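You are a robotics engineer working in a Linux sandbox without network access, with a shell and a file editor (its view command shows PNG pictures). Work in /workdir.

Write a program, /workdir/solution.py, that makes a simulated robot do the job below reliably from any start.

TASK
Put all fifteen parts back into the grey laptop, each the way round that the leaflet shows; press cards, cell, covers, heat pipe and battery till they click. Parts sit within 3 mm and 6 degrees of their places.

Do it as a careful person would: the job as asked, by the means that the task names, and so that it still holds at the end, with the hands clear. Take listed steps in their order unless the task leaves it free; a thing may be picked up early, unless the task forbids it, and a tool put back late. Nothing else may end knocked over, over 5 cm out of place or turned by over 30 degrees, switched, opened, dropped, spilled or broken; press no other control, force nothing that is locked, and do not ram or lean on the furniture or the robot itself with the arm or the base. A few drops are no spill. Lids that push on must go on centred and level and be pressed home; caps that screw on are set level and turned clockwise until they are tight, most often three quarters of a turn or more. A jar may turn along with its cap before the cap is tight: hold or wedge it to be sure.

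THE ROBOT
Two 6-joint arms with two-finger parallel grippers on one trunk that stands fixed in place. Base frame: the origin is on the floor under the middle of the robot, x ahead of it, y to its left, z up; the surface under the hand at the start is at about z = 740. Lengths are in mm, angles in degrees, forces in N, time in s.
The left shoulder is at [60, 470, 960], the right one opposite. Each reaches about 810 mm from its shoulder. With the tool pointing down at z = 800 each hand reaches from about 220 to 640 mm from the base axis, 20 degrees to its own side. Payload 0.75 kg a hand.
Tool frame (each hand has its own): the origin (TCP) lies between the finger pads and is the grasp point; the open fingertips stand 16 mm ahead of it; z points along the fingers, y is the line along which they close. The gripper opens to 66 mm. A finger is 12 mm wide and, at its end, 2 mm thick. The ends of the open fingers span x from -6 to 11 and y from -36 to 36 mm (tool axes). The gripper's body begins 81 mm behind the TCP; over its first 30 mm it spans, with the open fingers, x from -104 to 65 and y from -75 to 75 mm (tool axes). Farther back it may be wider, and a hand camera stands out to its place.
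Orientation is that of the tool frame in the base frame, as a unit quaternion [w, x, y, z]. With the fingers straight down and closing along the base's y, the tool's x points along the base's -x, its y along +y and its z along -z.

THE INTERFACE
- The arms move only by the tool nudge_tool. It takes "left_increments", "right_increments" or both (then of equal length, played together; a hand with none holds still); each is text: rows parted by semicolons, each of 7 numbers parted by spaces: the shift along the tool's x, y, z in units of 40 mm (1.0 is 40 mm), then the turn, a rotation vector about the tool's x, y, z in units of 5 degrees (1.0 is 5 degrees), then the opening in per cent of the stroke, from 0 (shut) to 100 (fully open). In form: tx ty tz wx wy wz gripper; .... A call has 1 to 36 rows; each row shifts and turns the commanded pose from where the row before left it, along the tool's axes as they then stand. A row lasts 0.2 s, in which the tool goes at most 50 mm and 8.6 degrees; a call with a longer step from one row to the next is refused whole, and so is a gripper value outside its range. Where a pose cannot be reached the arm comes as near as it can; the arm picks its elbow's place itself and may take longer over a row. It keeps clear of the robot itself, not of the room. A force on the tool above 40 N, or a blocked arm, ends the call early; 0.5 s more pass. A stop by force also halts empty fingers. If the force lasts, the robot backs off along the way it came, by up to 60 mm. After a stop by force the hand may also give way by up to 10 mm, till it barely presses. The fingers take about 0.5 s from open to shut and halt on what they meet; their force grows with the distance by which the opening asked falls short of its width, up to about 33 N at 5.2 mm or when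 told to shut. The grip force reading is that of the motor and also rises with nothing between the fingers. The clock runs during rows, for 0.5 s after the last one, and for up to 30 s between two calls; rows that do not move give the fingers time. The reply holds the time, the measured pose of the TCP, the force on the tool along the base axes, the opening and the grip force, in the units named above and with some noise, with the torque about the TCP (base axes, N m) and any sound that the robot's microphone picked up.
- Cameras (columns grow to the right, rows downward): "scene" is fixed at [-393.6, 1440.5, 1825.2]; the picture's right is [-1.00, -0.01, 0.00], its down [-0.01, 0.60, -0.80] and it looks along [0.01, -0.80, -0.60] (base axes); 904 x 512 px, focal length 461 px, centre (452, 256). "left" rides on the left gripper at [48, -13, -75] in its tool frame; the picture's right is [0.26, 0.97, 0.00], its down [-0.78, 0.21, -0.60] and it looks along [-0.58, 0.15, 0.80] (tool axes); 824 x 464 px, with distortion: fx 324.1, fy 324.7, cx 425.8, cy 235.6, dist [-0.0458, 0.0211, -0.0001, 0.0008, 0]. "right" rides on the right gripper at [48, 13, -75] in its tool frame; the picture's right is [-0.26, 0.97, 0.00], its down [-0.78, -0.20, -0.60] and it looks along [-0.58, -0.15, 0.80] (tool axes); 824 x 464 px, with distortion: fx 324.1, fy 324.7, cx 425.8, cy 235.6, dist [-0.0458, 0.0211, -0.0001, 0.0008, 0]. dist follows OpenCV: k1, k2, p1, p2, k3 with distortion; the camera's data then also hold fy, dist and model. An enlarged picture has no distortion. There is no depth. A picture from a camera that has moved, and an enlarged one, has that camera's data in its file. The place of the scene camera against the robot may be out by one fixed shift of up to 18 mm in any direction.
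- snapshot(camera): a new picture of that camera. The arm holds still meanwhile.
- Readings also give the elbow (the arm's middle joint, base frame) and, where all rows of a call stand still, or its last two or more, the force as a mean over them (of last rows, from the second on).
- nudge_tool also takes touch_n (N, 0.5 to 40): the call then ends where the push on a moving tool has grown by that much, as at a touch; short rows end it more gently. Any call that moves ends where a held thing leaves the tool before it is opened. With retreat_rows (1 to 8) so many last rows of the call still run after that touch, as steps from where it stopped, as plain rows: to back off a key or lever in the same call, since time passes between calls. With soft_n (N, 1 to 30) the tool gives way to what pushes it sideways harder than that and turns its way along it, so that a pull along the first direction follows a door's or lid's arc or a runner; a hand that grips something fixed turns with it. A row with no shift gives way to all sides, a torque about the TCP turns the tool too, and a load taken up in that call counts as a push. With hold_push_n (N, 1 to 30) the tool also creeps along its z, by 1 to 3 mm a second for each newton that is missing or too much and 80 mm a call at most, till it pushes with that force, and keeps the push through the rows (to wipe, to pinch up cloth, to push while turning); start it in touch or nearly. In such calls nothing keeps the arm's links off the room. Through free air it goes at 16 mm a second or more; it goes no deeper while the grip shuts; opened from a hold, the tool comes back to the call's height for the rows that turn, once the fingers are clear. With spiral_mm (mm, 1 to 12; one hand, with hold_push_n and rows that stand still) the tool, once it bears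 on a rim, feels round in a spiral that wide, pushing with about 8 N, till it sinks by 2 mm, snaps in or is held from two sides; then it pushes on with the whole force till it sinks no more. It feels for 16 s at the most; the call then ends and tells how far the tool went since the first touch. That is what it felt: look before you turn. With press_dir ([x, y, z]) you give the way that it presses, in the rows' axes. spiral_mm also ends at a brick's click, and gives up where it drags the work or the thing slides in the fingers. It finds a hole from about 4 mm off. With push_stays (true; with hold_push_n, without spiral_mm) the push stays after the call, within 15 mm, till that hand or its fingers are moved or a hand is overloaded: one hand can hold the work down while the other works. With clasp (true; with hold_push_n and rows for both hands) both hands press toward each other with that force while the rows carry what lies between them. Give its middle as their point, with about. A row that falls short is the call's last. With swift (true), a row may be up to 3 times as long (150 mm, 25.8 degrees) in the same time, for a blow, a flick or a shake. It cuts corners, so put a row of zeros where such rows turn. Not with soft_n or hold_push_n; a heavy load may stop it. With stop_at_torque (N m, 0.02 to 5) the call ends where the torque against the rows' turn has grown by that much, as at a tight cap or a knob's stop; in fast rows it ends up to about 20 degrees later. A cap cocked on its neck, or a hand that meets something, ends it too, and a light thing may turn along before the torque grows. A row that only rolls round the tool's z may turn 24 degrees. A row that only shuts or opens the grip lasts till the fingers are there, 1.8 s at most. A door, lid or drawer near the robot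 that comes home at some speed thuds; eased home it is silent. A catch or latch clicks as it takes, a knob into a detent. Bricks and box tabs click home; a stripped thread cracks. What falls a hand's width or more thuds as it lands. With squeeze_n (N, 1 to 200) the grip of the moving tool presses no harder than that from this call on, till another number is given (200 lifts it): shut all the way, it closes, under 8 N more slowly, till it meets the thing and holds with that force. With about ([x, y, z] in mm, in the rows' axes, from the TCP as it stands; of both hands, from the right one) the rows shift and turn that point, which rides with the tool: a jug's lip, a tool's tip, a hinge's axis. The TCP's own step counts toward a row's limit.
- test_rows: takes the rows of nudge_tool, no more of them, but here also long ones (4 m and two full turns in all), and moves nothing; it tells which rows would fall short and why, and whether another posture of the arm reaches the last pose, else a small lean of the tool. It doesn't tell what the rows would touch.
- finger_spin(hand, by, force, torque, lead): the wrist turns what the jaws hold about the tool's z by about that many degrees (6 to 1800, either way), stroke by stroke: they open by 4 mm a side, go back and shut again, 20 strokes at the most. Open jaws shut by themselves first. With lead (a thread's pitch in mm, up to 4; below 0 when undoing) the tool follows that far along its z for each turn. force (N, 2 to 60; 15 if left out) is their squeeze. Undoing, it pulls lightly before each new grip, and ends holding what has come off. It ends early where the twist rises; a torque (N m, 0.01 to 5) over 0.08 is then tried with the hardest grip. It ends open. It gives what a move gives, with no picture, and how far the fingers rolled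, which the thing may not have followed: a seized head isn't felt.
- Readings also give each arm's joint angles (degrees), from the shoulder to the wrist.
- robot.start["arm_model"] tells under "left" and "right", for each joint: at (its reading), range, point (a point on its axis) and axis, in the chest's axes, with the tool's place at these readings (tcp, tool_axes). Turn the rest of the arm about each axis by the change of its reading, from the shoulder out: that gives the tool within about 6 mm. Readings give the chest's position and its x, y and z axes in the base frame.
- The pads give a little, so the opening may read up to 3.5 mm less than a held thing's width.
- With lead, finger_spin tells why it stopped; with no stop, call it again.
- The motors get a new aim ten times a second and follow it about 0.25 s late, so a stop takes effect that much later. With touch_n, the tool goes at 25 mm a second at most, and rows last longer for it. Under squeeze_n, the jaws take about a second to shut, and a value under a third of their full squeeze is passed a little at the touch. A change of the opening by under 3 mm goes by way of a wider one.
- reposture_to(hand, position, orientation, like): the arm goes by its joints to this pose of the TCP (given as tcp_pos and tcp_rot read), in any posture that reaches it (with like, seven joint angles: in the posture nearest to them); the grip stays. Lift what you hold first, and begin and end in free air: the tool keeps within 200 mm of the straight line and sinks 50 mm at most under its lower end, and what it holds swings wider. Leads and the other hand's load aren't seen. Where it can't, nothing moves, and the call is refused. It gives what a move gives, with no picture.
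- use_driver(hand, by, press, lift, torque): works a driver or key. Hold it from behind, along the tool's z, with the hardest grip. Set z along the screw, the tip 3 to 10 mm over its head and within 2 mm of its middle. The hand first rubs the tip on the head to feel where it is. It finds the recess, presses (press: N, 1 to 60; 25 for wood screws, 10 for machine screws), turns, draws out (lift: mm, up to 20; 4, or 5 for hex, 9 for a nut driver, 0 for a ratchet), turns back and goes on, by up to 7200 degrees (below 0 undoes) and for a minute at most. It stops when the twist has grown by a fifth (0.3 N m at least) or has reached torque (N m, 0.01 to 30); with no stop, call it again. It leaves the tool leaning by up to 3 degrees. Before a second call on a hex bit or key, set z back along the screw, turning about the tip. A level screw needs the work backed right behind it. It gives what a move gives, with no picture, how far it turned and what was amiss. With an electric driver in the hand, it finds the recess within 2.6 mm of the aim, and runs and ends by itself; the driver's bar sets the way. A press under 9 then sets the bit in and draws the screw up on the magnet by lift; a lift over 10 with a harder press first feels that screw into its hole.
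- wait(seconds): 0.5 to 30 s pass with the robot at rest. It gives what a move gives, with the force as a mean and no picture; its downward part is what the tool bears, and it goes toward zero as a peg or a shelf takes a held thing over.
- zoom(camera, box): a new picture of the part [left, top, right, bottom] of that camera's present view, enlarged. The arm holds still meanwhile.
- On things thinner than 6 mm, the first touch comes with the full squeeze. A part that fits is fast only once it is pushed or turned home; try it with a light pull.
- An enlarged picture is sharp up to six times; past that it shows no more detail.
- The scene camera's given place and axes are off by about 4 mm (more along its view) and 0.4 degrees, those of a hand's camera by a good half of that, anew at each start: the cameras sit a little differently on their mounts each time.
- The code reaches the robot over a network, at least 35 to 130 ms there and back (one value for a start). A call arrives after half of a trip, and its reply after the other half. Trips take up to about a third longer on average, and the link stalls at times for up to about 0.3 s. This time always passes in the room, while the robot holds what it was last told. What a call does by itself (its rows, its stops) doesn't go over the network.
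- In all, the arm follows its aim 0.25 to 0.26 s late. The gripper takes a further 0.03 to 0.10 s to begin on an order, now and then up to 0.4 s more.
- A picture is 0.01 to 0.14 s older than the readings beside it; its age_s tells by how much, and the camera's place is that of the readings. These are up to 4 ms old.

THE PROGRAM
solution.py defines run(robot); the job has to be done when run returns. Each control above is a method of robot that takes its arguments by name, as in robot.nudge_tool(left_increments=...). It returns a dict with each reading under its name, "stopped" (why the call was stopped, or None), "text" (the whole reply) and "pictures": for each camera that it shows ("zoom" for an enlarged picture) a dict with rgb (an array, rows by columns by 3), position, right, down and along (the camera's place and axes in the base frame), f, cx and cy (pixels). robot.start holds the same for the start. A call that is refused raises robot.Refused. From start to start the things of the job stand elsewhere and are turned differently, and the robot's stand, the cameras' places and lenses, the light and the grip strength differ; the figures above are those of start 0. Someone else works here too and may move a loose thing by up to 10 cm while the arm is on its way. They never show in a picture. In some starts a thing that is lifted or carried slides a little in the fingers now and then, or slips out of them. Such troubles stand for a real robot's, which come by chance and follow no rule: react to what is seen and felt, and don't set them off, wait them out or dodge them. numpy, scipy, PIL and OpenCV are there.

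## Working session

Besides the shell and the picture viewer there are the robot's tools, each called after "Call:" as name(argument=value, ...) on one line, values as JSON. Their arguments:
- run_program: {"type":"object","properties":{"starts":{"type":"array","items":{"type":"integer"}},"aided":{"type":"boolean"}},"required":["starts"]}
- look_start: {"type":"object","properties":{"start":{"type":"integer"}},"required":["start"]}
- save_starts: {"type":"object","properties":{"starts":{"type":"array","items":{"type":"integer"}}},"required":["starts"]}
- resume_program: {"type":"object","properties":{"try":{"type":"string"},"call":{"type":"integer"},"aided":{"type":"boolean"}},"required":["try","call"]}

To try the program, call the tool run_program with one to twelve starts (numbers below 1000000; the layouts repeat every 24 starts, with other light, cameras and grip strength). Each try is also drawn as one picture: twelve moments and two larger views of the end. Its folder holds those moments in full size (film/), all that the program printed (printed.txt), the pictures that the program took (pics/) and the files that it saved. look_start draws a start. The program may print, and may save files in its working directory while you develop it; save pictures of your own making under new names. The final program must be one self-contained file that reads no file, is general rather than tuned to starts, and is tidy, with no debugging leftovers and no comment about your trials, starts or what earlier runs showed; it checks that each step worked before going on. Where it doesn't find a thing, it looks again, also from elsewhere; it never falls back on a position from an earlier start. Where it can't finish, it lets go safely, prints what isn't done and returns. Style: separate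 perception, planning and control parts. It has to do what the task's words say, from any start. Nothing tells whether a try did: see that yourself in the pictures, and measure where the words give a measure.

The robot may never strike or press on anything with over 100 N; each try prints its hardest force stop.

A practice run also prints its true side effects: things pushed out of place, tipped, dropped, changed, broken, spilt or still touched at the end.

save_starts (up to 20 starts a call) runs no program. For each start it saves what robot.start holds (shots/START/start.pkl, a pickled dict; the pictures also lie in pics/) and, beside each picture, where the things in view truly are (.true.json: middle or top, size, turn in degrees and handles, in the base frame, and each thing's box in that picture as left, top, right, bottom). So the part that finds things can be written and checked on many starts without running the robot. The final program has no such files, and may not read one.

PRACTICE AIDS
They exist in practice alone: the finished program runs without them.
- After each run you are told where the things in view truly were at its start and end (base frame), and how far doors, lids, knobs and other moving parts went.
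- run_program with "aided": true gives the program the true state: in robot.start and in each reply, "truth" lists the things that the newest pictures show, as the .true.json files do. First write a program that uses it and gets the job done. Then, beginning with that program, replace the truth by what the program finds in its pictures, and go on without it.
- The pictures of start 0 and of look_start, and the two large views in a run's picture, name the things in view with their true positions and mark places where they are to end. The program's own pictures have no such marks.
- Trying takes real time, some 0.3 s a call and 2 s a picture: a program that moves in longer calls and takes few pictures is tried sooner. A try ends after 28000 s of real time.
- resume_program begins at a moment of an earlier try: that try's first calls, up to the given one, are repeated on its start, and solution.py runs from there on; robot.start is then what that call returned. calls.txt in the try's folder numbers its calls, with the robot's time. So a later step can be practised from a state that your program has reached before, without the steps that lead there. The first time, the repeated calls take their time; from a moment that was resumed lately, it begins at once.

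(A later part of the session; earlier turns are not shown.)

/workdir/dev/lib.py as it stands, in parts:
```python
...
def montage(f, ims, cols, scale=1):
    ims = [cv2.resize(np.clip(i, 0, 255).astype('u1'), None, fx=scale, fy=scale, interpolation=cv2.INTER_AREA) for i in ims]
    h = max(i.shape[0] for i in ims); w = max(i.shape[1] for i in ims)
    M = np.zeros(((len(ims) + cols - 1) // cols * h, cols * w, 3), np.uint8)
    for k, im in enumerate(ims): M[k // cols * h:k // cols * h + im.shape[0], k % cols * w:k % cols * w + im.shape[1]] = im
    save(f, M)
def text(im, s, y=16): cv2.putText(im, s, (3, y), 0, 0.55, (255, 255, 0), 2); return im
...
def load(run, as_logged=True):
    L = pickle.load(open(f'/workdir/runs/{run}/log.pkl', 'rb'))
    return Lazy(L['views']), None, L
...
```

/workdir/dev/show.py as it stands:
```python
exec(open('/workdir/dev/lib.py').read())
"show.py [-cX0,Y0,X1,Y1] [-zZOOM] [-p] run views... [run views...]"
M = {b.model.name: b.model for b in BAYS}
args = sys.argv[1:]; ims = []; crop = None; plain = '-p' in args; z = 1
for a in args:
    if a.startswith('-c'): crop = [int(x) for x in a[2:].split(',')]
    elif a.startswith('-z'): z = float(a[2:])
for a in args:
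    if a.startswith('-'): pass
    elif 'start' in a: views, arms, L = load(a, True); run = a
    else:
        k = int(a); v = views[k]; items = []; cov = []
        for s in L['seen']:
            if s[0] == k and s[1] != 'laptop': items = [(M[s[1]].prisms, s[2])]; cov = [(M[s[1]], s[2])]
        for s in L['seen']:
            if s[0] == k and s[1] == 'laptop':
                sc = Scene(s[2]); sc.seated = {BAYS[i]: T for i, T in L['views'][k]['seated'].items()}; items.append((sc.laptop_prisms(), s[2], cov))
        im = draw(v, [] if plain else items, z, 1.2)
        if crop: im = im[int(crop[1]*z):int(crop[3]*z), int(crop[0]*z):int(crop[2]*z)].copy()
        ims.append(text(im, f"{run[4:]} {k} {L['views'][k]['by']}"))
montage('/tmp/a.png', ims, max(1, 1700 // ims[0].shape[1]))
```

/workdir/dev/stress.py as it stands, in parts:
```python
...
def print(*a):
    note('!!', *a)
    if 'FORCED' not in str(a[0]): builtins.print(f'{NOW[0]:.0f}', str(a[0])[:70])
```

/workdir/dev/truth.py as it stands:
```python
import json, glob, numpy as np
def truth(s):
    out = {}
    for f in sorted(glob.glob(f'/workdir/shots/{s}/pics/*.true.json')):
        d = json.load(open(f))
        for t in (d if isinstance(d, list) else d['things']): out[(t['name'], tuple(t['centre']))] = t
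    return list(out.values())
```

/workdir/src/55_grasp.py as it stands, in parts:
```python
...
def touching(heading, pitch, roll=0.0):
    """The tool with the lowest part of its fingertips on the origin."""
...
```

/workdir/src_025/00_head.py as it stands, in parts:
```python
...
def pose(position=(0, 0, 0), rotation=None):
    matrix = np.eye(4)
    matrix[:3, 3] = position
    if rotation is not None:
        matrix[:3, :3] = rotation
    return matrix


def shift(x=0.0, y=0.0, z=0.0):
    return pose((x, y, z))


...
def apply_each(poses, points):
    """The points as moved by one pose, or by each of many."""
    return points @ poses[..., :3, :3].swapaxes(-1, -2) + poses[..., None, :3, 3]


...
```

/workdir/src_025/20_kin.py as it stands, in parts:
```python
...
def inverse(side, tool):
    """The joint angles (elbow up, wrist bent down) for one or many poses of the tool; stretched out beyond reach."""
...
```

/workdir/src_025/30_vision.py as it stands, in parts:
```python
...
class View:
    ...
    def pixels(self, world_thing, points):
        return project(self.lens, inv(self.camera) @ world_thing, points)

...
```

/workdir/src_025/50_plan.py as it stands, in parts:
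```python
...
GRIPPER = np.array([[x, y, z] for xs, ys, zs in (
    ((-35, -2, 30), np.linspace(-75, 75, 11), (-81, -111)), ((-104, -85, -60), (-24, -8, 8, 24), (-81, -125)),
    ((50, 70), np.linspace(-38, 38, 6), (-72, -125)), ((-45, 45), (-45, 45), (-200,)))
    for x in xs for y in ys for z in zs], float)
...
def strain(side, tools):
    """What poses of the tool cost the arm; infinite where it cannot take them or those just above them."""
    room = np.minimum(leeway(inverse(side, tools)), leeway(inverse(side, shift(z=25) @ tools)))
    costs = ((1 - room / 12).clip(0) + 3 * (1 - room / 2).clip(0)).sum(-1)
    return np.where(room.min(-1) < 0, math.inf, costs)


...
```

```bash
cd /workdir; export OMP_NUM_THREADS=1; cat > dev/n.sh <<'EOF'
#!/bin/bash
# n.sh RUN T0 T1: the notes between two times, without the small steps
awk -v a=$2 -v b=$3 '$1>=a && $1<=b' /workdir/runs/$1/notes.txt | grep -v "creep\|  laptop \|discover .*\[\] missing\|heard None" | sed 's/  */ /g; s/; the commanded pose.*//' | cut -c1-${4:-150}
EOF
chmod +x dev/n.sh; dev/n.sh 026_start50 450 600; echo; dev/n.sh 026_start63 578 600; echo;  dev/n.sh 026_start55 600 850 130| grep -v "sight\|inhand"
```

```text
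 451.9 #270 FORCED memory module hand at [ 477. -448. 778.] -> [ 546. -106. 797.]
 451.9 #270 !! memory module: FORCED drop in row 13
 456.4 #274 TRUTH memory module [([548.0, -24.0, 755.0], -89.0, 0), ([551.0, -180.0, 757.0], -88.0, 17)]
 456.4 #274 discover [84] 1 [('memory module', 554, -186, -89)] missing []
 460.6 #276 sight 85 0.97 496 [-2.16 0.28 2.03] [1.8 0.3 0.13] at [ 551.4 -185.9 754.9] tilt 16.3
 460.6 #276 sight 85 0.56 487 [-6.7 0.1 1.2] [ 0.24 -0.72 -0.11] at [ 546.8 -186. 754. ] tilt 14.2
 470.0 #281 STROKE right [-40. 0. 0.] went [-38.93 -3.82 -6.2 -2.07 -0.74 0.1 ] [-16.7, -12.8, 10.3]
 473.9 #284 sight 86 0.31 490 [13.88 -5.9 8.88] [-0.15 -0.2 -1.55] at [ 525.3 -191.8 763.4] tilt 15.9
 473.9 #284 sight 86 0.34 487 [ 1.97 -6.99 6.04] [-2.34 10.23 3.71] at [ 513.3 -192.9 760.5] tilt 21.4
 473.9 #284 !! memory module: the memory module is no longer where it was
 476.7 #286 discover [87] 1 [('memory module', 549, -187, -89)] missing []
 480.9 #288 sight 88 0.99 487 [-1.9 -0.36 1.11] [ 1.27 -0.46 0.24] at [ 547.1 -187.3 754.2] tilt 13.3
 480.9 #288 sight 88 0.51 487 [-6.01 1.92 4.39] [-2.76 3.87 1.1 ] at [ 543. -185. 757.5] tilt 15.1
 491.4 #294 STROKE right [-40. 0. 0.] went [-39.27 -2.91 -4.9 -1.57 -0.6 0.23] [-20.0, -12.5, 10.3]
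 493.0 #295 PICK memory module [ 507. -187. 754.] right cost 17.3 pitch 27 spin -12 width 30 at [-13. 0. 1.]
 497.2 #297 sight 89 0.31 490 [ 6.58 -0.15 4.19] [-0.07 -0.14 -2.57] at [ 513.7 -187.4 758. ] tilt 13.1
 497.2 #297 sight 89 0.35 490 [ 5.15 5.48 -1.69] [-0.06 0.4 -1.19] at [ 512.3 -181.8 752.1] tilt 13.2
 497.2 #297 !! memory module: the memory module is no longer where it was
 500.3 #299 discover [90] 1 [('memory module', 545, -189, -92)] missing []
 504.6 #301 sight 91 0.97 487 [-2.19 -0.5 0.95] [-0.19 -0.16 -0.11] at [ 542.8 -189.2 751.9] tilt 1.8
 504.6 #301 sight 91 0.49 487 [-6.19 -0.49 1.45] [-0.57 -1.37 0.33] at [ 538.8 -189.2 752.4] tilt 3.3
 512.4 #305 STROKE right [-40. 0. 0.] went [-35.69 -3.68 -1.9 -0.85 -0.95 1.01] [20.3, 9.2, -6.1]
 514.0 #306 PICK memory module [ 503. -189. 751.] right cost 3.3 pitch 27 spin 0 width 30 at [-13. 0. 1.]
 515.9 #308 sight 92 0.33 487 [10.49 -9.3 3.01] [ 0.26 -0.35 -3.83] at [ 513.3 -198.5 754.3] tilt 1.9
 515.9 #308 sight 92 0.34 488 [ 8.6 -9.41 -0.95] [0.1 0.43 1.64] at [ 511.4 -198.6 750.3] tilt 1.6
 515.9 #308 !! memory module: the memory module is no longer where it was
 519.0 #310 discover [93] 1 [('memory module', 545, -190, -95)] missing []
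 523.8 #312 sight 94 0.98 487 [-1.73 -0.22 0.83] [ 0.24 -0.29 0.05] at [ 543. -190.5 751.8] tilt 0.8
 523.8 #312 sight 94 0.46 488 [-5.74 0.1 1.92] [-0.47 -1.41 0.6 ] at [ 539. -190.1 752.9] tilt 2.4
 536.9 #320 STROKE right [-40. 0. 0.] went [-37.63 -3.93 -3.89 -1.26 -0.67 -1.5 ] [21.5, -0.2, -5.2]
 538.5 #321 PICK memory module [ 503. -190. 751.] right cost 3.8 pitch 27 spin 0 width 30 at [-23. 0. 1.]
 540.4 #323 sight 95 0.97 292 [22.98 -2.95 0.99] [ 0.25 -0.27 -3.39] at [ 526. -193.4 752.1] tilt 0.9
 540.4 #323 sight 95 0.45 354 [20.11 -2.65 1.01] [-0.2 -0.21 -3.28] at [ 523.1 -193.1 752.2] tilt 1.2
 540.4 #323 == FAILED 6
 540.4 #323 == bay 7 port board state 8
 540.4 #323 PICK port board [ 636. -397. 752.] right cost 4.5 pitch 14 spin 0 width 30 at [-2. 0. 0.]
 544.1 #325 sight 96 0.91 250 [-4.48 1.02 1.27] [ 0.13 -0.17 0.03] at [ 631.3 -396.2 753.3] tilt 0.2
 544.1 #325 sight 96 0.22 248 [-4.69 3.54 0.81] [ 0.01 -0.24 0.14] at [ 631.1 -393.6 752.8] tilt 0.2
 545.8 #327 sight 97 0.90 253 [-0.12 -0.17 -0.01] [ 0.16 -0.15 0.15] at [ 631.2 -396.3 753.3] tilt 0.4
 548.4 #330 sight 98 0.85 252 [-0.07 -0.09 -0.09] [-0.07 -0.11 -0.09] at [ 631.1 -396.4 753.2] tilt 0.5
 553.6 #335 inhand 99 0.96 185 [-0.13 0.06 0.49] [ 1.49 0.03 -0.23] at [ 631.3 -397.5 775.5] tilt 1.4
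 553.6 #335 held gap 28.8 tip in part [[3.7, 0.1, -2.1], [-6.0, 0.1, 0.3]] turn [-1.5 0.1 -0.1]
 560.3 #337 inhand 100 0.98 185 [0.03 0.16 0.24] [0.64 0.31 0.1 ] at [ 515.5 -207.4 802.4] tilt 12.5
 560.3 #337 !! port board: the laptop is not where it should be
 562.1 #339 inhand 101 0.98 185 [0.02 0.12 0.1 ] [0.63 0.07 0.18] at [ 513. -208.2 794.5] tilt 11.8
 562.1 #339 !! port board: the laptop is not where it should be
 563.9 #341 inhand 102 0.98 185 [0.02 0.13 0.15] [0.63 0.13 0.16] at [ 512.6 -208.7 795.3] tilt 11.4
 563.9 #341 !! port board: the laptop is not where it should be
 563.9 #341 !! putting the port board back
 580.0 #347 refound laptop None [-7.33 -1.82 -2.12] -2.9
 580.0 #347 PICK port board [ 631. -396. 752.] right cost 4.9 pitch 14 spin 0 width 30 at [2. 0. 0.]
 585.4 #349 sight 104 0.90 255 [0.65 0.57 1.64] [ 0.36 -0.22 -0.17] at [ 632. -395.6 753.6] tilt 0.4
 585.4 #349 sight 104 0.26 247 [0.61 1.59 0.85] [-0.04 -0.12 -0.21] at [ 631.9 -394.6 752.8] tilt 0.1
 587.2 #351 sight 105 0.84 270 [0.38 0.31 0.32] [-0.02 -0.26 0.18] at [ 632.4 -395.3 754. ] tilt 0.6
 588.8 #353 sight 106 0.84 266 [-0.16 -0.1 0.17] [-0.13 -0.08 0.07] at [ 632.2 -395.4 754.1] tilt 0.6
 595.0 #359 inhand 107 0.90 209 [0.06 0.34 0.34] [-1.5 -0.29 0.22] at [ 632.8 -395.4 779.1] tilt 1.5
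 595.0 #359 held gap 28.8 tip in part [[-2.9, -0.0, -1.6], [6.8, -0.1, 1.2]] turn [-1.4 -1.8 -0.6]
 598.9 #361 FORCED port board hand at [ 633. -397. 779.] -> [ 501. -191. 814.]
 598.9 #361 !! port board: FORCED drop in row 8

 579.8 #371 FORCED port board hand at [ 590. -240. 776.] -> [484. -62. 804.]
 579.8 #371 !! port board: FORCED drop in row 9
 583.0 #374 TRUTH port board [([493.0, -62.0, 759.0], -91.0, 5)]
 583.0 #374 discover [119] 1 [('port board', 498, -56, -91)] missing []
 583.0 #374 PICK port board [498. -56. 757.] right cost 1.4 pitch 21 spin 0 width 30 at [-6. 0. 1.]
 586.6 #376 sight 120 0.92 247 [-0.75 -1.8 -0.42] [ 0.43 -0.05 -0.07] at [496.8 -57.4 756.3] tilt 4.2
 586.6 #376 sight 120 0.57 248 [-0.5 12.81 -0.69] [-0.32 -0.29 0.49] at [497. -42.8 756. ] tilt 4.1
 588.8 #378 sight 121 0.90 252 [-0.27 -0.04 -0.17] [ 0.48 -0.36 0.16] at [496.5 -57.4 756.1] tilt 4.7
 592.6 #382 sight 122 0.88 253 [-0.06 -0.24 -0.32] [ 0.19 -0.23 0.13] at [496.4 -57.6 755.8] tilt 4.9
 595.6 #384 !! port board: the fingers missed the port board

 600.0 #385 held gap 18.5 tip in part [[-4.4, 0.4, -0.7], [5.3, 0.4, 1.7]] turn [0. 0.2 0. ]
 604.2 #387 FORCED clock cell hand at [538. 451. 774.] -> [474. 195. 808.]
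 604.2 #387 !! clock cell: FORCED drop in row 10
 607.1 #390 TRUTH clock cell [([501.0, 243.0, 760.0], -53.0, 0)]
 611.5 #394 discover [129] 1 [('clock cell', 509, 8, -160)] missing []
 611.5 #394 PICK clock cell [509. 8. 735.] left cost 2.8 pitch 27 spin 90 width 20 at [3. 0. 1.]
 622.6 #403 !! clock cell: stopped in row 5 (left hand): the force on the tool passed its limit at 40 N (the readings are from aft
 629.5 #409 discover [133] 1 [('clock cell', 509, 9, -161)] missing []
 629.5 #409 PICK clock cell [509. 9. 734.] left cost 4.3 pitch 21 spin 90 width 20 at [3. 0. 1.]
 660.2 #418 !! clock cell: stopped in row 5 (left hand): the force on the tool passed its limit at 40 N (the readings are from aft
 667.1 #424 discover [137] 1 [('clock cell', 509, 9, -160)] missing []
 667.1 #424 PICK clock cell [509. 9. 735.] left cost 5.9 pitch 27 spin 150 width 20 at [3. 0. 1.]
 704.6 #434 !! clock cell: stopped in row 5 (left hand): the force on the tool passed its limit at 40 N (the readings are from aft
 719.4 #441 discover [141] 1 [('clock cell', 509, 9, -160)] missing []
 719.4 #441 PICK clock cell [509. 9. 734.] left cost 6.3 pitch 27 spin 300 width 20 at [-3. 0. 1.]
 758.2 #451 !! clock cell: stopped in row 3 (left hand): the force on the tool passed its limit at 40 N (the readings are from aft
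 812.2 #480 discover [155] 1 [('clock cell', 504, 244, -160)] missing []
 812.2 #480 PICK clock cell [504. 244. 749.] left cost 4.1 pitch 21 spin 210 width 20 at [3. 0. 1.]
 827.3 #490 held gap 18.4 tip in part [[-1.3, -0.2, -1.4], [8.1, -0.2, 2.1]] turn [-0. 0.4 -0. ]
 838.0 #493 land at [-14.1 -15.6 1.95] 0 standoff 0.2
 839.7 #495 off [1.03 1.92 5.34] [0.83 0.04 0.23]
 844.5 #499 heard snap stopped None nudge_tool
 844.5 #499 landed [0.53 0.12 1.74] [0.57 0.12 0.36] latched
 847.5 #502 LIES clock cell [0.67 0.21 2.8 ] [-0.18 0.29 -0.05] latched
 847.5 #502 == done 9
 847.5 #502 == bay 10 drive card state 11
 847.5 #502 PICK drive card [477. 529. 752.] left cost 0.0 pitch 14 spin 0 width 22 at [-2. 0. 0.]
```

```bash
cd /workdir; export OMP_NUM_THREADS=1; cat > dev/sm.py <<'EOF'
"sm.py: shrink /tmp/a.png"
import cv2,sys
im=cv2.imread('/tmp/a.png'); cv2.imwrite('/tmp/a.png',cv2.resize(im,None,fx=float(sys.argv[1]),fy=float(sys.argv[1]),interpolation=cv2.INTER_AREA))
EOF
sed -i 's/1700 \/\/ ims/int(os.environ.get("W", 1700)) \/\/ ims/' dev/show.py; W=2500 python dev/show.py 026_start50 85 88 94 026_start63 122 123 124 026_start55 127 129 132 ; python dev/sm.py 0.66
```

```text
(no output)
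```

View /tmp/a.png

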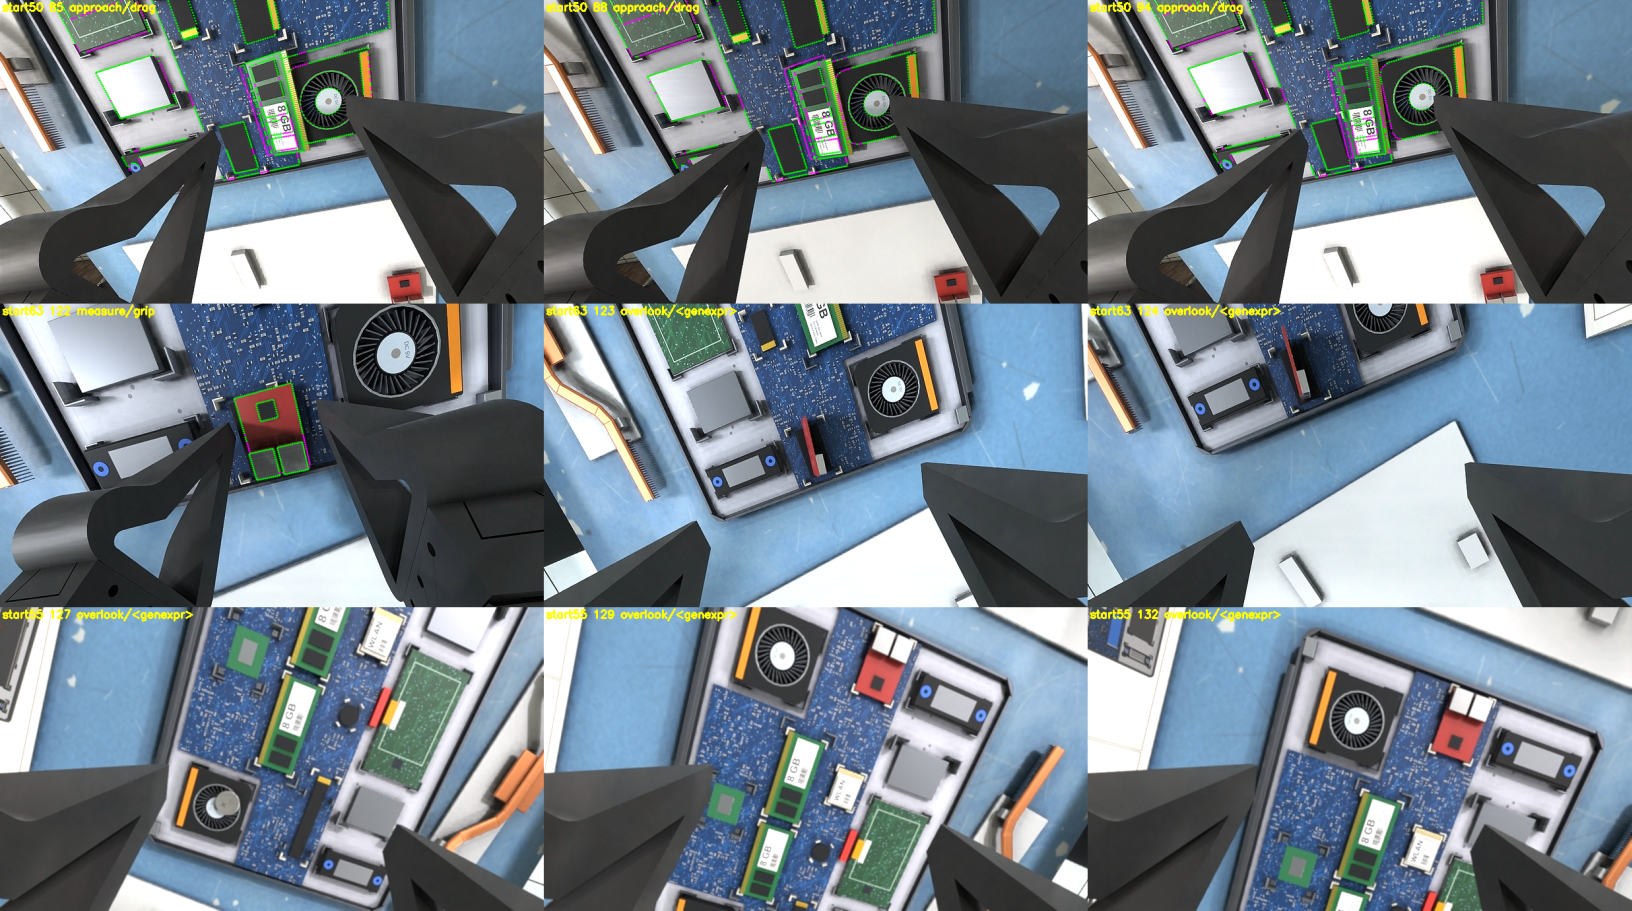

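```bash
cd /workdir; export OMP_NUM_THREADS=1; cat > /tmp/t22.py <<'EOF'
import glob,pickle,re,numpy as np
for d in sorted(glob.glob('/workdir/runs/026_start*')):
    N=open(d+'/notes.txt').read().split('\n'); L=None
    for i,l in enumerate(N):
        if 'fingers missed' in l:
            L=L or pickle.load(open(d+'/log.pkl','rb')); c=int(l.split()[1][1:]); mv=[m for m in L['moves'] if m['call']<=c][-2:]
            pk=[x for x in N[:i] if 'PICK' in x][-1]; cr=[x for x in N[:i] if 'creep' in x][-1]; s=[x for x in N[:i] if ' sight' in x][-1]
            nx=[x for x in N[i:] if 'discover' in x and '[] missing' not in x]
            print(d[-2:],' '.join(pk.split()[3:]),'| view',s.split()[3],'tilt',s.split()[-1],'| end',' '.join(cr.split('->')[1].split()),[m['by'] for m in mv][0],'gap',mv[-1]['gap'],'| then',nx and nx[0].split('[(')[1].split(')')[0].split(',',1)[1])
EOF
python /tmp/t22.py; dev/n.sh 026_start61 1560 1590; dev/n.sh 026_start61 2540 2640 | grep -v "sight\|inhand" | head -30
```

```text
48 clock cell [426. 46. 758.] right cost 0.4 pitch 27 spin 120 width 20 at [3. 0. 1.] | view 125 tilt 0.6 | end [ 0.1 0.6 0.9 0.3 -0.2 -0. ] 1.9 follow gap 24.6 | then  425, 46, -19
49 wireless card [561. 170. 746.] left cost 14.8 pitch 27 spin 24 width 22 at [3. 0. 1.] | view 354 tilt 0.0 | end [-1.4 -0.7 -1.6 0.9 -0. -0.4] 3.6 follow gap 17.8 | then  558, 171, -112
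52 port board [502. -19. 755.] right cost 2.3 pitch 27 spin 0 width 30 at [-3. 0. 1.] | view 110 tilt 1.0 | end [ 0.1 0.2 -0.1 -0.1 -0. 0.1] 0.4 follow gap 43.8 | then  504, -19, -90
52 port board [504. -19. 757.] right cost 2.7 pitch 32 spin 0 width 30 at [-1. 0. 2.] | view 114 tilt 1.2 | end [ 0.9 1.5 0.9 -0.4 -0.5 -0.1] 2.5 follow gap 43.9 | then  503, -19, -90
52 clock cell [635. 305. 746.] left cost 1.4 pitch 27 spin 90 width 20 at [3. 0. 1.] | view 139 tilt 0.2 | end [-3.8 -0.6 -6. -1.1 3. -2. ] 12.7 follow gap 15.0 | then  633, 305, -161
61 memory module [450. 77. 754.] left cost 1.5 pitch 14 spin 0 width 30 at [2. 0. 0.] | view 86 tilt 0.5 | end [-0.7 1.1 -0.7 0.6 0.7 0.3] 1.9 follow gap 43.9 | then  450, 79, -90
63 memory module [427. 5. 754.] left cost 1.4 pitch 14 spin 0 width 30 at [2. 0. 0.] | view 77 tilt 0.4 | end [ 0.3 0.2 0.2 0.5 0.5 -0.2] 0.6 follow gap 43.7 | then  429, 6, -90
63 port board [498. -56. 757.] right cost 1.4 pitch 21 spin 0 width 30 at [-6. 0. 1.] | view 122 tilt 4.9 | end [-0.5 -0.2 -0.8 1.6 1.1 0.4] 1.9 follow gap 5.7 | then  525, 112, -87
63 clock cell [526. 208. 754.] left cost 0.4 pitch 14 spin 150 width 20 at [2. 0. 0.] | view 167 tilt 0.6 | end [-0.8 1.2 -2.9 0.8 2. 0.2] 6.0 follow gap 0.0 | then  526, 207, -161
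65 wireless card [ 485. -114. 756.] right cost 0.6 pitch 27 spin 0 width 30 at [0. 3. 1.] | view 145 tilt 4.6 | end [-1.2 -0.5 -0.7 -0. 0.2 -0. ] 2.0 follow gap 34.1 | then  485, -113, -90
1562.2 #896 FORCED battery hand at [351. 432. 774.] -> [418. 330. 824.]
1562.2 #896 !! battery: FORCED drop in row 11
1567.6 #899 TRUTH battery [([416.0, 349.0, 756.0], 166.0, 7)]
1567.6 #899 discover [303] 2 [('battery', 419, 350, 166)] missing ['drive card']
1567.6 #899 !! battery: the battery or its bay is out of reach
1571.5 #901 discover [304] 2 [('battery', 419, 350, 166)] missing ['drive card']
1571.5 #901 !! battery: the battery or its bay is out of reach
1575.3 #903 discover [305] 2 [('battery', 420, 350, 166)] missing ['drive card']
1575.3 #903 !! battery: the battery or its bay is out of reach
1579.2 #905 discover [306] 2 [('battery', 420, 350, 166)] missing ['drive card']
1579.2 #905 !! battery: the battery or its bay is out of reach
1582.8 #907 discover [307] 2 [('battery', 419, 350, 166)] missing ['drive card']
1582.8 #907 !! battery: the battery or its bay is out of reach
1586.1 #909 discover [308] 2 [('battery', 420, 350, 166)] missing ['drive card']
1586.1 #909 !! battery: the battery or its bay is out of reach
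2545.3 #1301 == FAILED 10
2545.3 #1301 == bay 14 battery state 16
2545.3 #1301 !! battery: the battery or its bay is out of reach
2571.1 #1303 discover [490] 2 [('battery', 419, 350, 166)] missing ['drive card']
2571.1 #1303 !! battery: the battery or its bay is out of reach
2574.4 #1305 discover [491] 2 [('battery', 419, 350, 166)] missing ['drive card']
2574.4 #1305 !! battery: the battery or its bay is out of reach
2577.9 #1307 discover [492] 2 [('battery', 420, 350, 166)] missing ['drive card']
2577.9 #1307 !! battery: the battery or its bay is out of reach
2581.5 #1309 discover [493] 2 [('battery', 420, 350, 166)] missing ['drive card']
2581.5 #1309 PICK battery [420. 350. 752.] left cost 36.7 pitch 38 spin 0 width 56 at [4. 0. 8.]
2594.7 #1318 held gap 55.4 tip in part [[0.9, 0.1, 4.9], [8.7, 0.1, 11.1]] turn [-0. -0.4 0.1]
2600.9 #1320 land at [ 0. -70. 2.6] 0 standoff -4.2
2602.8 #1322 off [0.32 1.47 9.34] [ 0.13 -0.01 -0.15]
2605.6 #1325 off [2.38 2.07 3.47] [0.94 0.82 0.42]
2612.5 #1332 off [ 0.1 -0.78 2.95] [-0.43 -0.27 0. ]
2612.5 #1332 landed [ 0.1 -0.78 2.95] [-0.43 -0.27 0. ] 
2616.8 #1335 LIES battery [ 0.63 -0.03 0.57] [-0.15 0.94 0.14] 
2623.1 #1338 heard snap stopped None nudge_tool
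2624.1 #1339 lean 0 [ 4.51 -69.07 13.28] [4.3, -0.9, 6.9]
2627.3 #1342 LIES battery [-0.18 -0.16 -0.54] [-0.21 -0.55 0.03] latched
2627.3 #1342 == done 14
2631.7 #1343 !! not fitted: drive card, heat spreader
2631.7 #1343 cpu 804 views 504
```

```bash
cd /workdir; dev/n.sh 026_start52 730 1080 130| grep -v "inhand\|  off\|LIES"|grep -v " sight [0-9]* 0.[0-5]" | awk '{k=$3; if(k=="sight"&&p=="sight")next; p=k; print}' | head -60
```

```text
 732.6 #480 FORCED clock cell hand at [646. 373. 777.] -> [624. 231. 799.]
 732.6 #480 !! clock cell: FORCED drop in row 4
 735.8 #483 TRUTH clock cell [([635.0, 296.0, 751.0], -125.0, 25)]
 735.8 #483 discover [136] 1 [('clock cell', 635, 305, -161)] missing []
 735.8 #483 PICK clock cell [635. 305. 746.] left cost 1.4 pitch 27 spin 90 width 20 at [3. 0. 1.]
 740.3 #487 sight 138 0.78 63 [ 1.8 0.13 -3.35] [-0.03 0.09 -0.23] at [635.2 302.4 742.9] tilt 0.1
 748.9 #495 !! clock cell: the fingers missed the clock cell
 754.3 #499 discover [140] 1 [('clock cell', 633, 305, -161)] missing []
 754.3 #499 PICK clock cell [633. 305. 747.] left cost 2.3 pitch 27 spin 120 width 20 at [3. 0. 1.]
 757.6 #501 sight 141 0.84 63 [ 0.21 -2.13 1.55] [-0.01 -0.01 -0. ] at [633.7 303.2 748.9] tilt 0.0
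 764.8 #509 held gap 18.5 tip in part [[-1.9, -0.0, 0.0], [7.1, -0.0, 4.4]] turn [0. 0.9 0. ]
 779.3 #512 land at [-14.1 -15.6 1.95] 0 standoff 1.0
 781.2 #514 off [ 0.34 -2.38 8.28] [-0.72 -0.49 -0.05]
 791.1 #524 off [-0.08 -0.55 2.32] [-0.4 -0.01 0.78]
 791.1 #524 landed [-0.08 -0.55 2.32] [-0.4 -0.01 0.78] 
 795.5 #527 sight 148 0.98 54 [-0.1 0.5 1.94] [ 0. 0. -0.] at [557.8 73.9 757.2] tilt 0.7
 802.2 #531 lean 6 [-15.08 -15.48 6.33] [-1.7, 1.6, 9.5]
 803.4 #532 lean 12 [-15.52 -18.52 5.69] [-7.5, 7.5, 15.5]
 804.6 #533 lean 17 [-16.47 -21.36 4.57] [0.2, 2.0, 18.2]
 805.6 #534 lean 0 [-16.78 -21.23 4.94] [-3.6, 2.6, 7.2]
 808.9 #537 sight 149 0.99 63 [-0.66 0.72 0.33] [-0.01 0.07 -0. ] at [557.1 74.6 757.5] tilt 0.7
 815.9 #542 lean 6 [-14.51 -17.1 6.61] [-8.3, 9.6, 9.2]
 817.1 #543 lean 12 [-14.8 -19.14 5.9 ] [20.2, -17.2, 14.6]
 818.5 #544 lean 17 [-15.13 -21.42 4.75] [22.7, -17.2, 17.9]
 819.5 #545 lean 0 [-15.31 -21.03 5.12] [10.0, -8.0, 8.9]
 822.7 #548 sight 150 0.98 63 [-0.21 -0.36 -0.24] [0.01 0.03 0. ] at [556.9 74.3 757.2] tilt 0.8
 822.7 #548 PICK clock cell [557. 74. 756.] left cost 2.3 pitch 32 spin 180 width 20 at [-4. 0. 2.]
 825.1 #550 sight 151 0.98 63 [-0.43 0.2 1.95] [ 0.01 -0.01 -0. ] at [556.4 74.5 757.8] tilt 0.4
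 832.6 #558 held gap 18.6 tip in part [[0.5, 0.2, -1.2], [-8.0, 0.2, 4.1]] turn [-0. -0.5 -0. ]
 845.5 #561 land at [-14.1 -15.6 1.95] 0 standoff 1.3
 847.3 #563 off [-0.7 -3. 8.03] [-0.78 0.31 -0.05]
 850.0 #566 off [-0.42 0.02 0.84] [0.81 0.1 0.31]
 850.0 #566 landed [-0.42 0.02 0.84] [0.81 0.1 0.31] 
 853.8 #569 sight 158 0.99 52 [-0.07 0.13 1.92] [0.04 0.02 0. ] at [556.7 73.7 756.2] tilt 0.6
 861.0 #573 lean 6 [-12.12 -16.44 6.7 ] [-1.2, 1.7, 10.0]
 862.2 #574 lean 12 [-13.25 -17.9 6.4 ] [5.0, -4.9, 15.4]
 863.4 #575 lean 17 [-14.28 -19.48 5.54] [21.2, -19.5, 19.4]
 864.4 #576 lean 0 [-13.97 -19.66 6.46] [-21.0, 17.0, 6.6]
 867.6 #579 sight 159 0.96 63 [-0.36 -0. 0.69] [ 0.04 -0. -0. ] at [556.4 73.6 756.9] tilt 0.6
 874.9 #584 lean 6 [-13.47 -17.09 6.85] [18.1, -13.1, 9.1]
 876.1 #585 lean 12 [-16.54 -19.15 5.82] [17.9, -17.1, 12.9]
 877.3 #586 lean 17 [-16.13 -20.04 5.74] [16.7, -17.2, 16.0]
 878.3 #587 lean 0 [-15.71 -20.22 5.76] [16.0, -12.9, 7.8]
 881.6 #590 sight 160 0.97 63 [ 0.14 0.42 -0.06] [ 0.02 0.01 -0. ] at [556.5 74.1 756.9] tilt 0.7
 881.6 #590 PICK clock cell [556. 74. 756.] left cost 2.7 pitch 32 spin 90 width 20 at [-4. 0. 2.]
 892.2 #593 sight 161 0.98 63 [0.39 0.64 1.85] [-0.01 -0.01 -0. ] at [556.9 74.7 757.8] tilt 0.5
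 898.7 #600 held gap 18.0 tip in part [[1.5, 0.1, -1.4], [-7.0, 0.1, 3.9]] turn [-0. 0.1 -0. ]
 911.5 #603 land at [-14.1 -15.6 1.95] 0 standoff 1.4
 913.3 #605 off [-0.4 -1.85 6.68] [-0.7 -0.1 0.21]
 919.0 #611 off [0.31 1.42 2.11] [ 0.33 -0.68 -0.09]
 919.0 #611 landed [0.31 1.42 2.11] [ 0.33 -0.68 -0.09] 
 923.0 #614 sight 168 0.99 45 [-0.77 0.41 1.41] [ 0. 0.01 -0. ] at [555.6 74.1 756.1] tilt 0.6
 934.0 #622 lean 6 [-13.52 -16.73 7.05] [-13.3, 10.2, 5.7]
 935.2 #623 lean 12 [-13.86 -17.14 6.51] [6.9, -7.0, 11.8]
 936.5 #624 lean 17 [-15.93 -19.69 5.33] [-6.3, 1.9, 17.0]
 937.6 #625 lean 0 [-13.61 -17.91 7.49] [-3.4, 1.6, 3.9]
 940.8 #628 sight 169 0.94 63 [ 0.96 -0.27 1.2 ] [ 0.05 -0. -0. ] at [556.6 73.9 757.3] tilt 0.6
 949.9 #635 lean 6 [ -9.69 -11.23 7.34] [11.9, -8.2, 11.0]
 951.1 #636 lean 12 [-10.23 -11.4 7.09] [-15.4, 12.7, 16.1]
 952.3 #637 lean 17 [-11.22 -11.82 6.52] [0.8, -1.8, 21.1]
```

```bash
cd /workdir; export OMP_NUM_THREADS=1; cat > /tmp/t23.py <<'EOF'
exec(open('/workdir/dev/lib.py').read())
CASES=[('026_start49',267,(655,166,744)),('026_start50',599,(575,-270,744)),('026_start50',971,(576,248,747)),('026_start61',805,(560,462,747)),('026_start63',1036,(605,-123,748)),('025_start111',389,(495,-124,750)),('026_start52',733,(635,300,751)),('026_start52',757,(634,303,748)),('026_start52',808,(557,74,757)),('026_start55',826,(504,244,758)),('026_start48',600,(426,46,758)),('026_start65',293,(585,-354,757))]
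ims=[]
for run,t,p in CASES:
    views,_,L=load(run); ks=[k for k,l in enumerate(L['views']) if l['t']>=t][:4]
    def score(k):
        v=views[k]; px=v.pixels(np.eye(4),np.array(p,float)); ok=60<px[0]<764 and 40<px[1]<424 and not v.hidden[int(px[1]),int(px[0])]
        return (not ok, k)
    k=min(ks,key=score); v=views[k]; px=v.pixels(np.eye(4),np.array(p,float)).astype(int); r=45 if 'start52' in run or t in (826,600) else 100
    im=np.pad(v.image,((r,r),(r,r),(0,0)))[px[1]:px[1]+2*r,px[0]:px[0]+2*r]
    ims.append(text(cv2.resize(im,(300,300),interpolation=cv2.INTER_CUBIC).clip(0,255).astype('u1'),f'{run[9:]} {k}'))
montage('/tmp/a.png',ims,6)
EOF
python /tmp/t23.py
```

```text
(no output)
```

View /tmp/a.png

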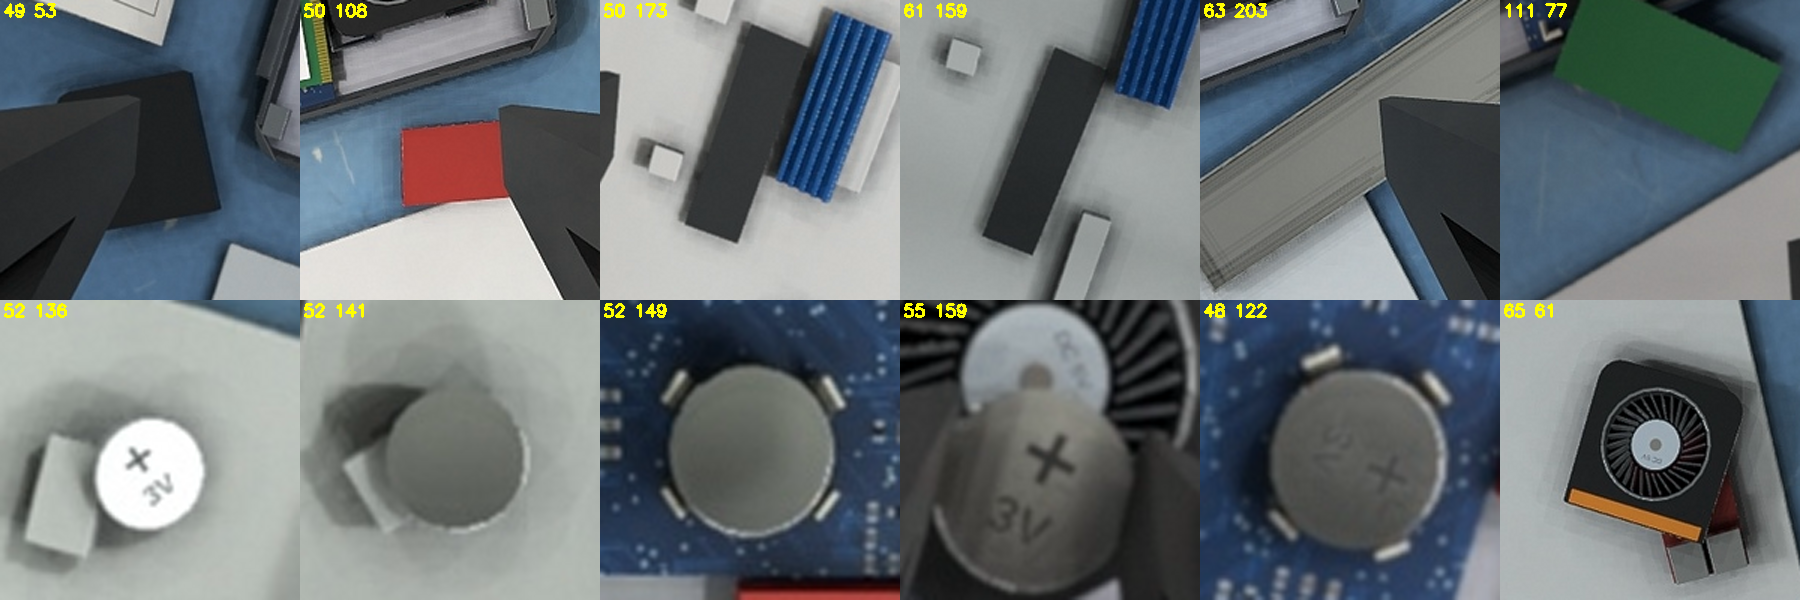

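```bash
cd /workdir; export OMP_NUM_THREADS=1; cat src/20_kin.py; cat > /tmp/t24.py <<'EOF'
exec(open('/workdir/dev/lib.py').read())
for pitch in (-90,-78,-65,65,78):
    for spot in ((450,250),(600,300),(400,450),(620,480),(500,100)):
        T=np.array([touching(h,pitch) for h in range(0,360,15)])
        low=apply_each(T,GRIPPER)[...,2].min(-1); T=shift(*spot,761-low[0])@T
        c=strain('left',T); q=inverse('left',T); ok=c<math.inf
        print(pitch,spot,'tip height',round(21-low[0]),[(h,round(x,1)) for h,x in zip(range(0,360,15),c) if x<3], q[c.argmin()].round())
EOF
python /tmp/t24.py | sed 's/np.float64//g' | cut -c1-230
```

```text
# ---------------------------------------------------------------- kinematics

UPPER_ARM, UPPER_ARM_BEND, FOREARM, HAND = 305.94, 11.31, 300.0, 199.8
SHOULDER = {'left': np.array([60.0, 470.0, 960.0]), 'right': np.array([60.0, -470.0, 960.0])}
SENSE = {'left': -1.0, 'right': 1.0}
LOWEST_JOINTS = np.array([-120.0, -80.0, 24.0, -140.0, 14.0, -174.0])
HIGHEST_JOINTS = np.array([120.0, 67.0, 170.0, 140.0, 120.0, 174.0])


def about_y(angle):
    c, s = math.cos(math.radians(angle)), math.sin(math.radians(angle))
    return np.array([[c, 0, s], [0, 1, 0], [-s, 0, c]])


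def about_z(angle):
    c, s = math.cos(math.radians(angle)), math.sin(math.radians(angle))
    return np.array([[c, -s, 0], [s, c, 0], [0, 0, 1]])


def forward(side, q):
    """The tool's pose at the joint angles q."""
    sense = SENSE[side]
    waist = about_z(sense * q[0])
    upper, fore = waist @ about_y(q[1] + UPPER_ARM_BEND), waist @ about_y(q[1] + q[2])
    tool = fore @ about_z(sense * q[3]) @ about_y(q[4]) @ about_z(sense * q[5])
    return pose(SHOULDER[side] + UPPER_ARM * upper[:, 2] + FOREARM * fore[:, 2] + HAND * tool[:, 2], tool)


def inverse(side, tool):
    """The joint angles (elbow up, wrist bent down) for one or many poses of the tool; stretched out beyond reach."""
    sense = SENSE[side]
    x, y, z = (tool[..., :3, 3] - HAND * tool[..., :3, 2] - SHOULDER[side]).T
    cosine = (x * x + y * y + z * z - UPPER_ARM ** 2 - FOREARM ** 2) / (2 * UPPER_ARM * FOREARM)
    bend = np.arccos(np.clip(cosine, -1, 1))
    waist = np.arctan2(y, x)
    upper = np.arctan2(np.hypot(x, y), z) - np.arctan2(FOREARM * np.sin(bend), UPPER_ARM + FOREARM * np.cos(bend))
    along_x, along_y, up = tool.T[:3, :3].swapaxes(0, 1)
    out, aside = np.cos(waist) * along_x + np.sin(waist) * along_y, np.cos(waist) * along_y - np.sin(waist) * along_x
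    below = np.cos(upper + bend) * out - np.sin(upper + bend) * up
    ahead = np.sin(upper + bend) * out + np.cos(upper + bend) * up
    angles = np.degrees([sense * waist, upper, bend, sense * np.arctan2(aside[2], below[2]),
                         np.arccos(ahead[2].clip(-1, 1)), sense * np.arctan2(ahead[1], -ahead[0])])
    return angles.T + [0, -UPPER_ARM_BEND, UPPER_ARM_BEND, 0, 0, 0]


def facing(heading, pitch):
    """A downward tool with its camera toward heading, leaning so that the camera rises with pitch."""
    return pose(rotation=about_z(heading) @ np.diag([1.0, -1.0, -1.0]) @ about_y(pitch))
-90 (450, 250) tip height 82 [(60, (0.6)), (75, (0.0)), (90, (0.0)), (105, (0.3)), (195, (0.4)), (210, (0.0)), (225, (0.0)), (240, (0.5))] [   1.   50.  106.   91.   90. -156.]
-90 (600, 300) tip height 82 [(105, (0.4)), (120, (0.0)), (135, (0.7)), (195, (0.0)), (210, (0.1)), (225, (0.6))] [  -2.   54.   95.  114.   76. -152.]
-90 (400, 450) tip height 82 [(75, (0.3)), (90, (0.0)), (105, (0.3)), (150, (0.6)), (195, (0.9)), (210, (3.0)), (240, (0.7)), (255, (0.0)), (270, (0.0)), (285, (0.7))] [ -30.   50.  105.   62.  102. -159.]
-90 (620, 480) tip height 82 [(120, (0.5)), (135, (0.0)), (150, (0.2)), (210, (0.5)), (225, (0.0)), (240, (0.4))] [ -22.   55.   93.  110.   78. -150.]
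-90 (500, 100) tip height 82 [(75, (1.4)), (90, (0.2)), (105, (0.0)), (165, (2.5)), (180, (0.0)), (195, (0.4))] [  23.   53.   99.  124.   73. -157.]
-78 (450, 250) tip height 62 [(45, (1.9)), (60, (0.2)), (75, (0.0)), (90, (0.0)), (105, (0.0)), (120, (0.9)), (180, (1.9)), (195, (0.1)), (210, (0.0)), (225, (0.0)), (240, (0.2)), (255, (1.1))] [   2.   51.   94.   73.   87. -146.
-78 (600, 300) tip height 62 [(90, (1.3)), (105, (0.1)), (120, (0.0)), (135, (0.2)), (195, (0.0)), (210, (0.0)), (225, (0.3))] [  -1.   50.   96.  108.   64. -147.]
-78 (400, 450) tip height 62 [(60, (0.2)), (75, (0.0)), (90, (0.0)), (105, (0.1)), (120, (0.7)), (195, (2.0)), (240, (0.4)), (255, (0.0)), (270, (0.0)), (285, (0.0)), (300, (0.7))] [ -25.   50.   97.   50.  100. -155.]
-78 (620, 480) tip height 62 [(120, (0.2)), (135, (0.0)), (150, (0.0)), (210, (0.0)), (225, (0.0)), (240, (0.1)), (255, (1.2))] [ -21.   51.   94.  103.   66. -145.]
-78 (500, 100) tip height 62 [(75, (0.6)), (90, (0.0)), (105, (0.0)), (165, (0.5)), (180, (0.0)), (195, (0.1)), (210, (1.0))] [  20.   54.   86.   98.   68. -140.]
-65 (450, 250) tip height 39 [(45, (0.4)), (60, (0.0)), (75, (0.0)), (90, (0.0)), (105, (0.0)), (120, (0.4)), (180, (0.4)), (195, (0.0)), (210, (0.0)), (225, (0.0)), (240, (0.0)), (255, (0.4))] [   6.   53.   82.   56.   88. -140.
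-65 (600, 300) tip height 39 [(90, (0.6)), (105, (0.0)), (120, (0.0)), (135, (0.0)), (195, (0.0)), (210, (0.0)), (225, (0.1)), (240, (1.6))] [  -2.   54.   81.   80.   64. -129.]
-65 (400, 450) tip height 39 [(15, (2.1)), (30, (0.6)), (45, (0.0)), (60, (0.0)), (75, (0.0)), (90, (0.0)), (105, (0.0)), (120, (0.4)), (225, (0.8)), (240, (0.1)), (255, (0.0)), (270, (0.0)), (285, (0.0)), (300, (0.0)), (315, (0.1
-65 (620, 480) tip height 39 [(105, (0.7)), (120, (0.0)), (135, (0.0)), (150, (0.0)), (210, (0.0)), (225, (0.0)), (240, (0.0)), (255, (0.6))] [ -21.   55.   79.   77.   67. -129.]
-65 (500, 100) tip height 39 [(75, (0.3)), (90, (0.0)), (105, (0.0)), (120, (0.7)), (165, (0.0)), (180, (0.0)), (195, (0.0)), (210, (0.6))] [  22.   52.   86.   88.   57. -132.]
65 (450, 250) tip height 74 [(0, (0.0)), (15, (0.0)), (30, (0.0)), (45, (0.0)), (60, (0.0)), (75, (0.1)), (90, (1.5)), (210, (2.8)), (225, (0.2)), (240, (0.0)), (255, (0.0)), (270, (0.0)), (285, (0.0)), (300, (0.0))] [  48.   30. 
65 (600, 300) tip height 74 [(15, (0.0)), (30, (0.0)), (45, (0.0)), (60, (0.6)), (270, (0.3)), (285, (0.0)), (300, (0.0)), (315, (0.0))] [  32.   41.  104. -111.   45.  -37.]
65 (400, 450) tip height 74 [(30, (0.0)), (45, (0.0)), (60, (0.0)), (75, (0.0)), (90, (0.0)), (105, (0.0)), (120, (0.0)), (135, (0.4)), (150, (2.1)), (210, (0.7)), (225, (0.1)), (240, (0.0)), (255, (0.0)), (270, (0.0)), (285, (0.0
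65 (620, 480) tip height 74 [(30, (0.0)), (45, (0.0)), (60, (0.0)), (75, (0.3)), (285, (0.4)), (300, (0.0)), (315, (0.0)), (330, (0.0))] [  13.   39.  107. -118.   44.  -33.]
65 (500, 100) tip height 74 [(0, (0.0)), (15, (0.0)), (30, (0.3)), (240, (2.9)), (255, (0.0)), (270, (0.0)), (285, (0.0)), (300, (0.5)), (345, (0.0))] [ 56.  44.  96. -98.  50. -45.]
78 (450, 250) tip height 102 [(0, (0.0)), (15, (0.0)), (30, (0.0)), (45, (0.0)), (60, (0.0)), (75, (0.9)), (225, (1.0)), (240, (0.0)), (255, (0.0)), (270, (0.0)), (285, (0.0)), (300, (0.0))] [  51.   33.  133. -126.   70.  -11.]
78 (600, 300) tip height 102 [(15, (0.0)), (30, (0.0)), (45, (0.0)), (60, (0.8)), (270, (0.5)), (285, (0.0)), (300, (0.0)), (315, (0.1))] [  34.   42.  106. -121.   59.  -28.]
78 (400, 450) tip height 102 [(15, (1.0)), (30, (0.0)), (45, (0.0)), (60, (0.0)), (75, (0.0)), (90, (0.0)), (105, (0.0)), (120, (0.7)), (240, (0.4)), (255, (0.0)), (270, (0.0)), (285, (0.0)), (300, (0.0)), (315, (0.0)), (330, (0.0
78 (620, 480) tip height 102 [(30, (0.0)), (45, (0.0)), (60, (0.0)), (75, (0.5)), (285, (0.6)), (300, (0.0)), (315, (0.0)), (330, (0.0))] [  14.   41.  110. -127.   58.  -24.]
78 (500, 100) tip height 102 [(0, (0.0)), (15, (0.0)), (30, (0.5)), (255, (0.2)), (270, (0.0)), (285, (0.0)), (345, (0.4))] [  58.   45.   98. -109.   62.  -35.]
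```

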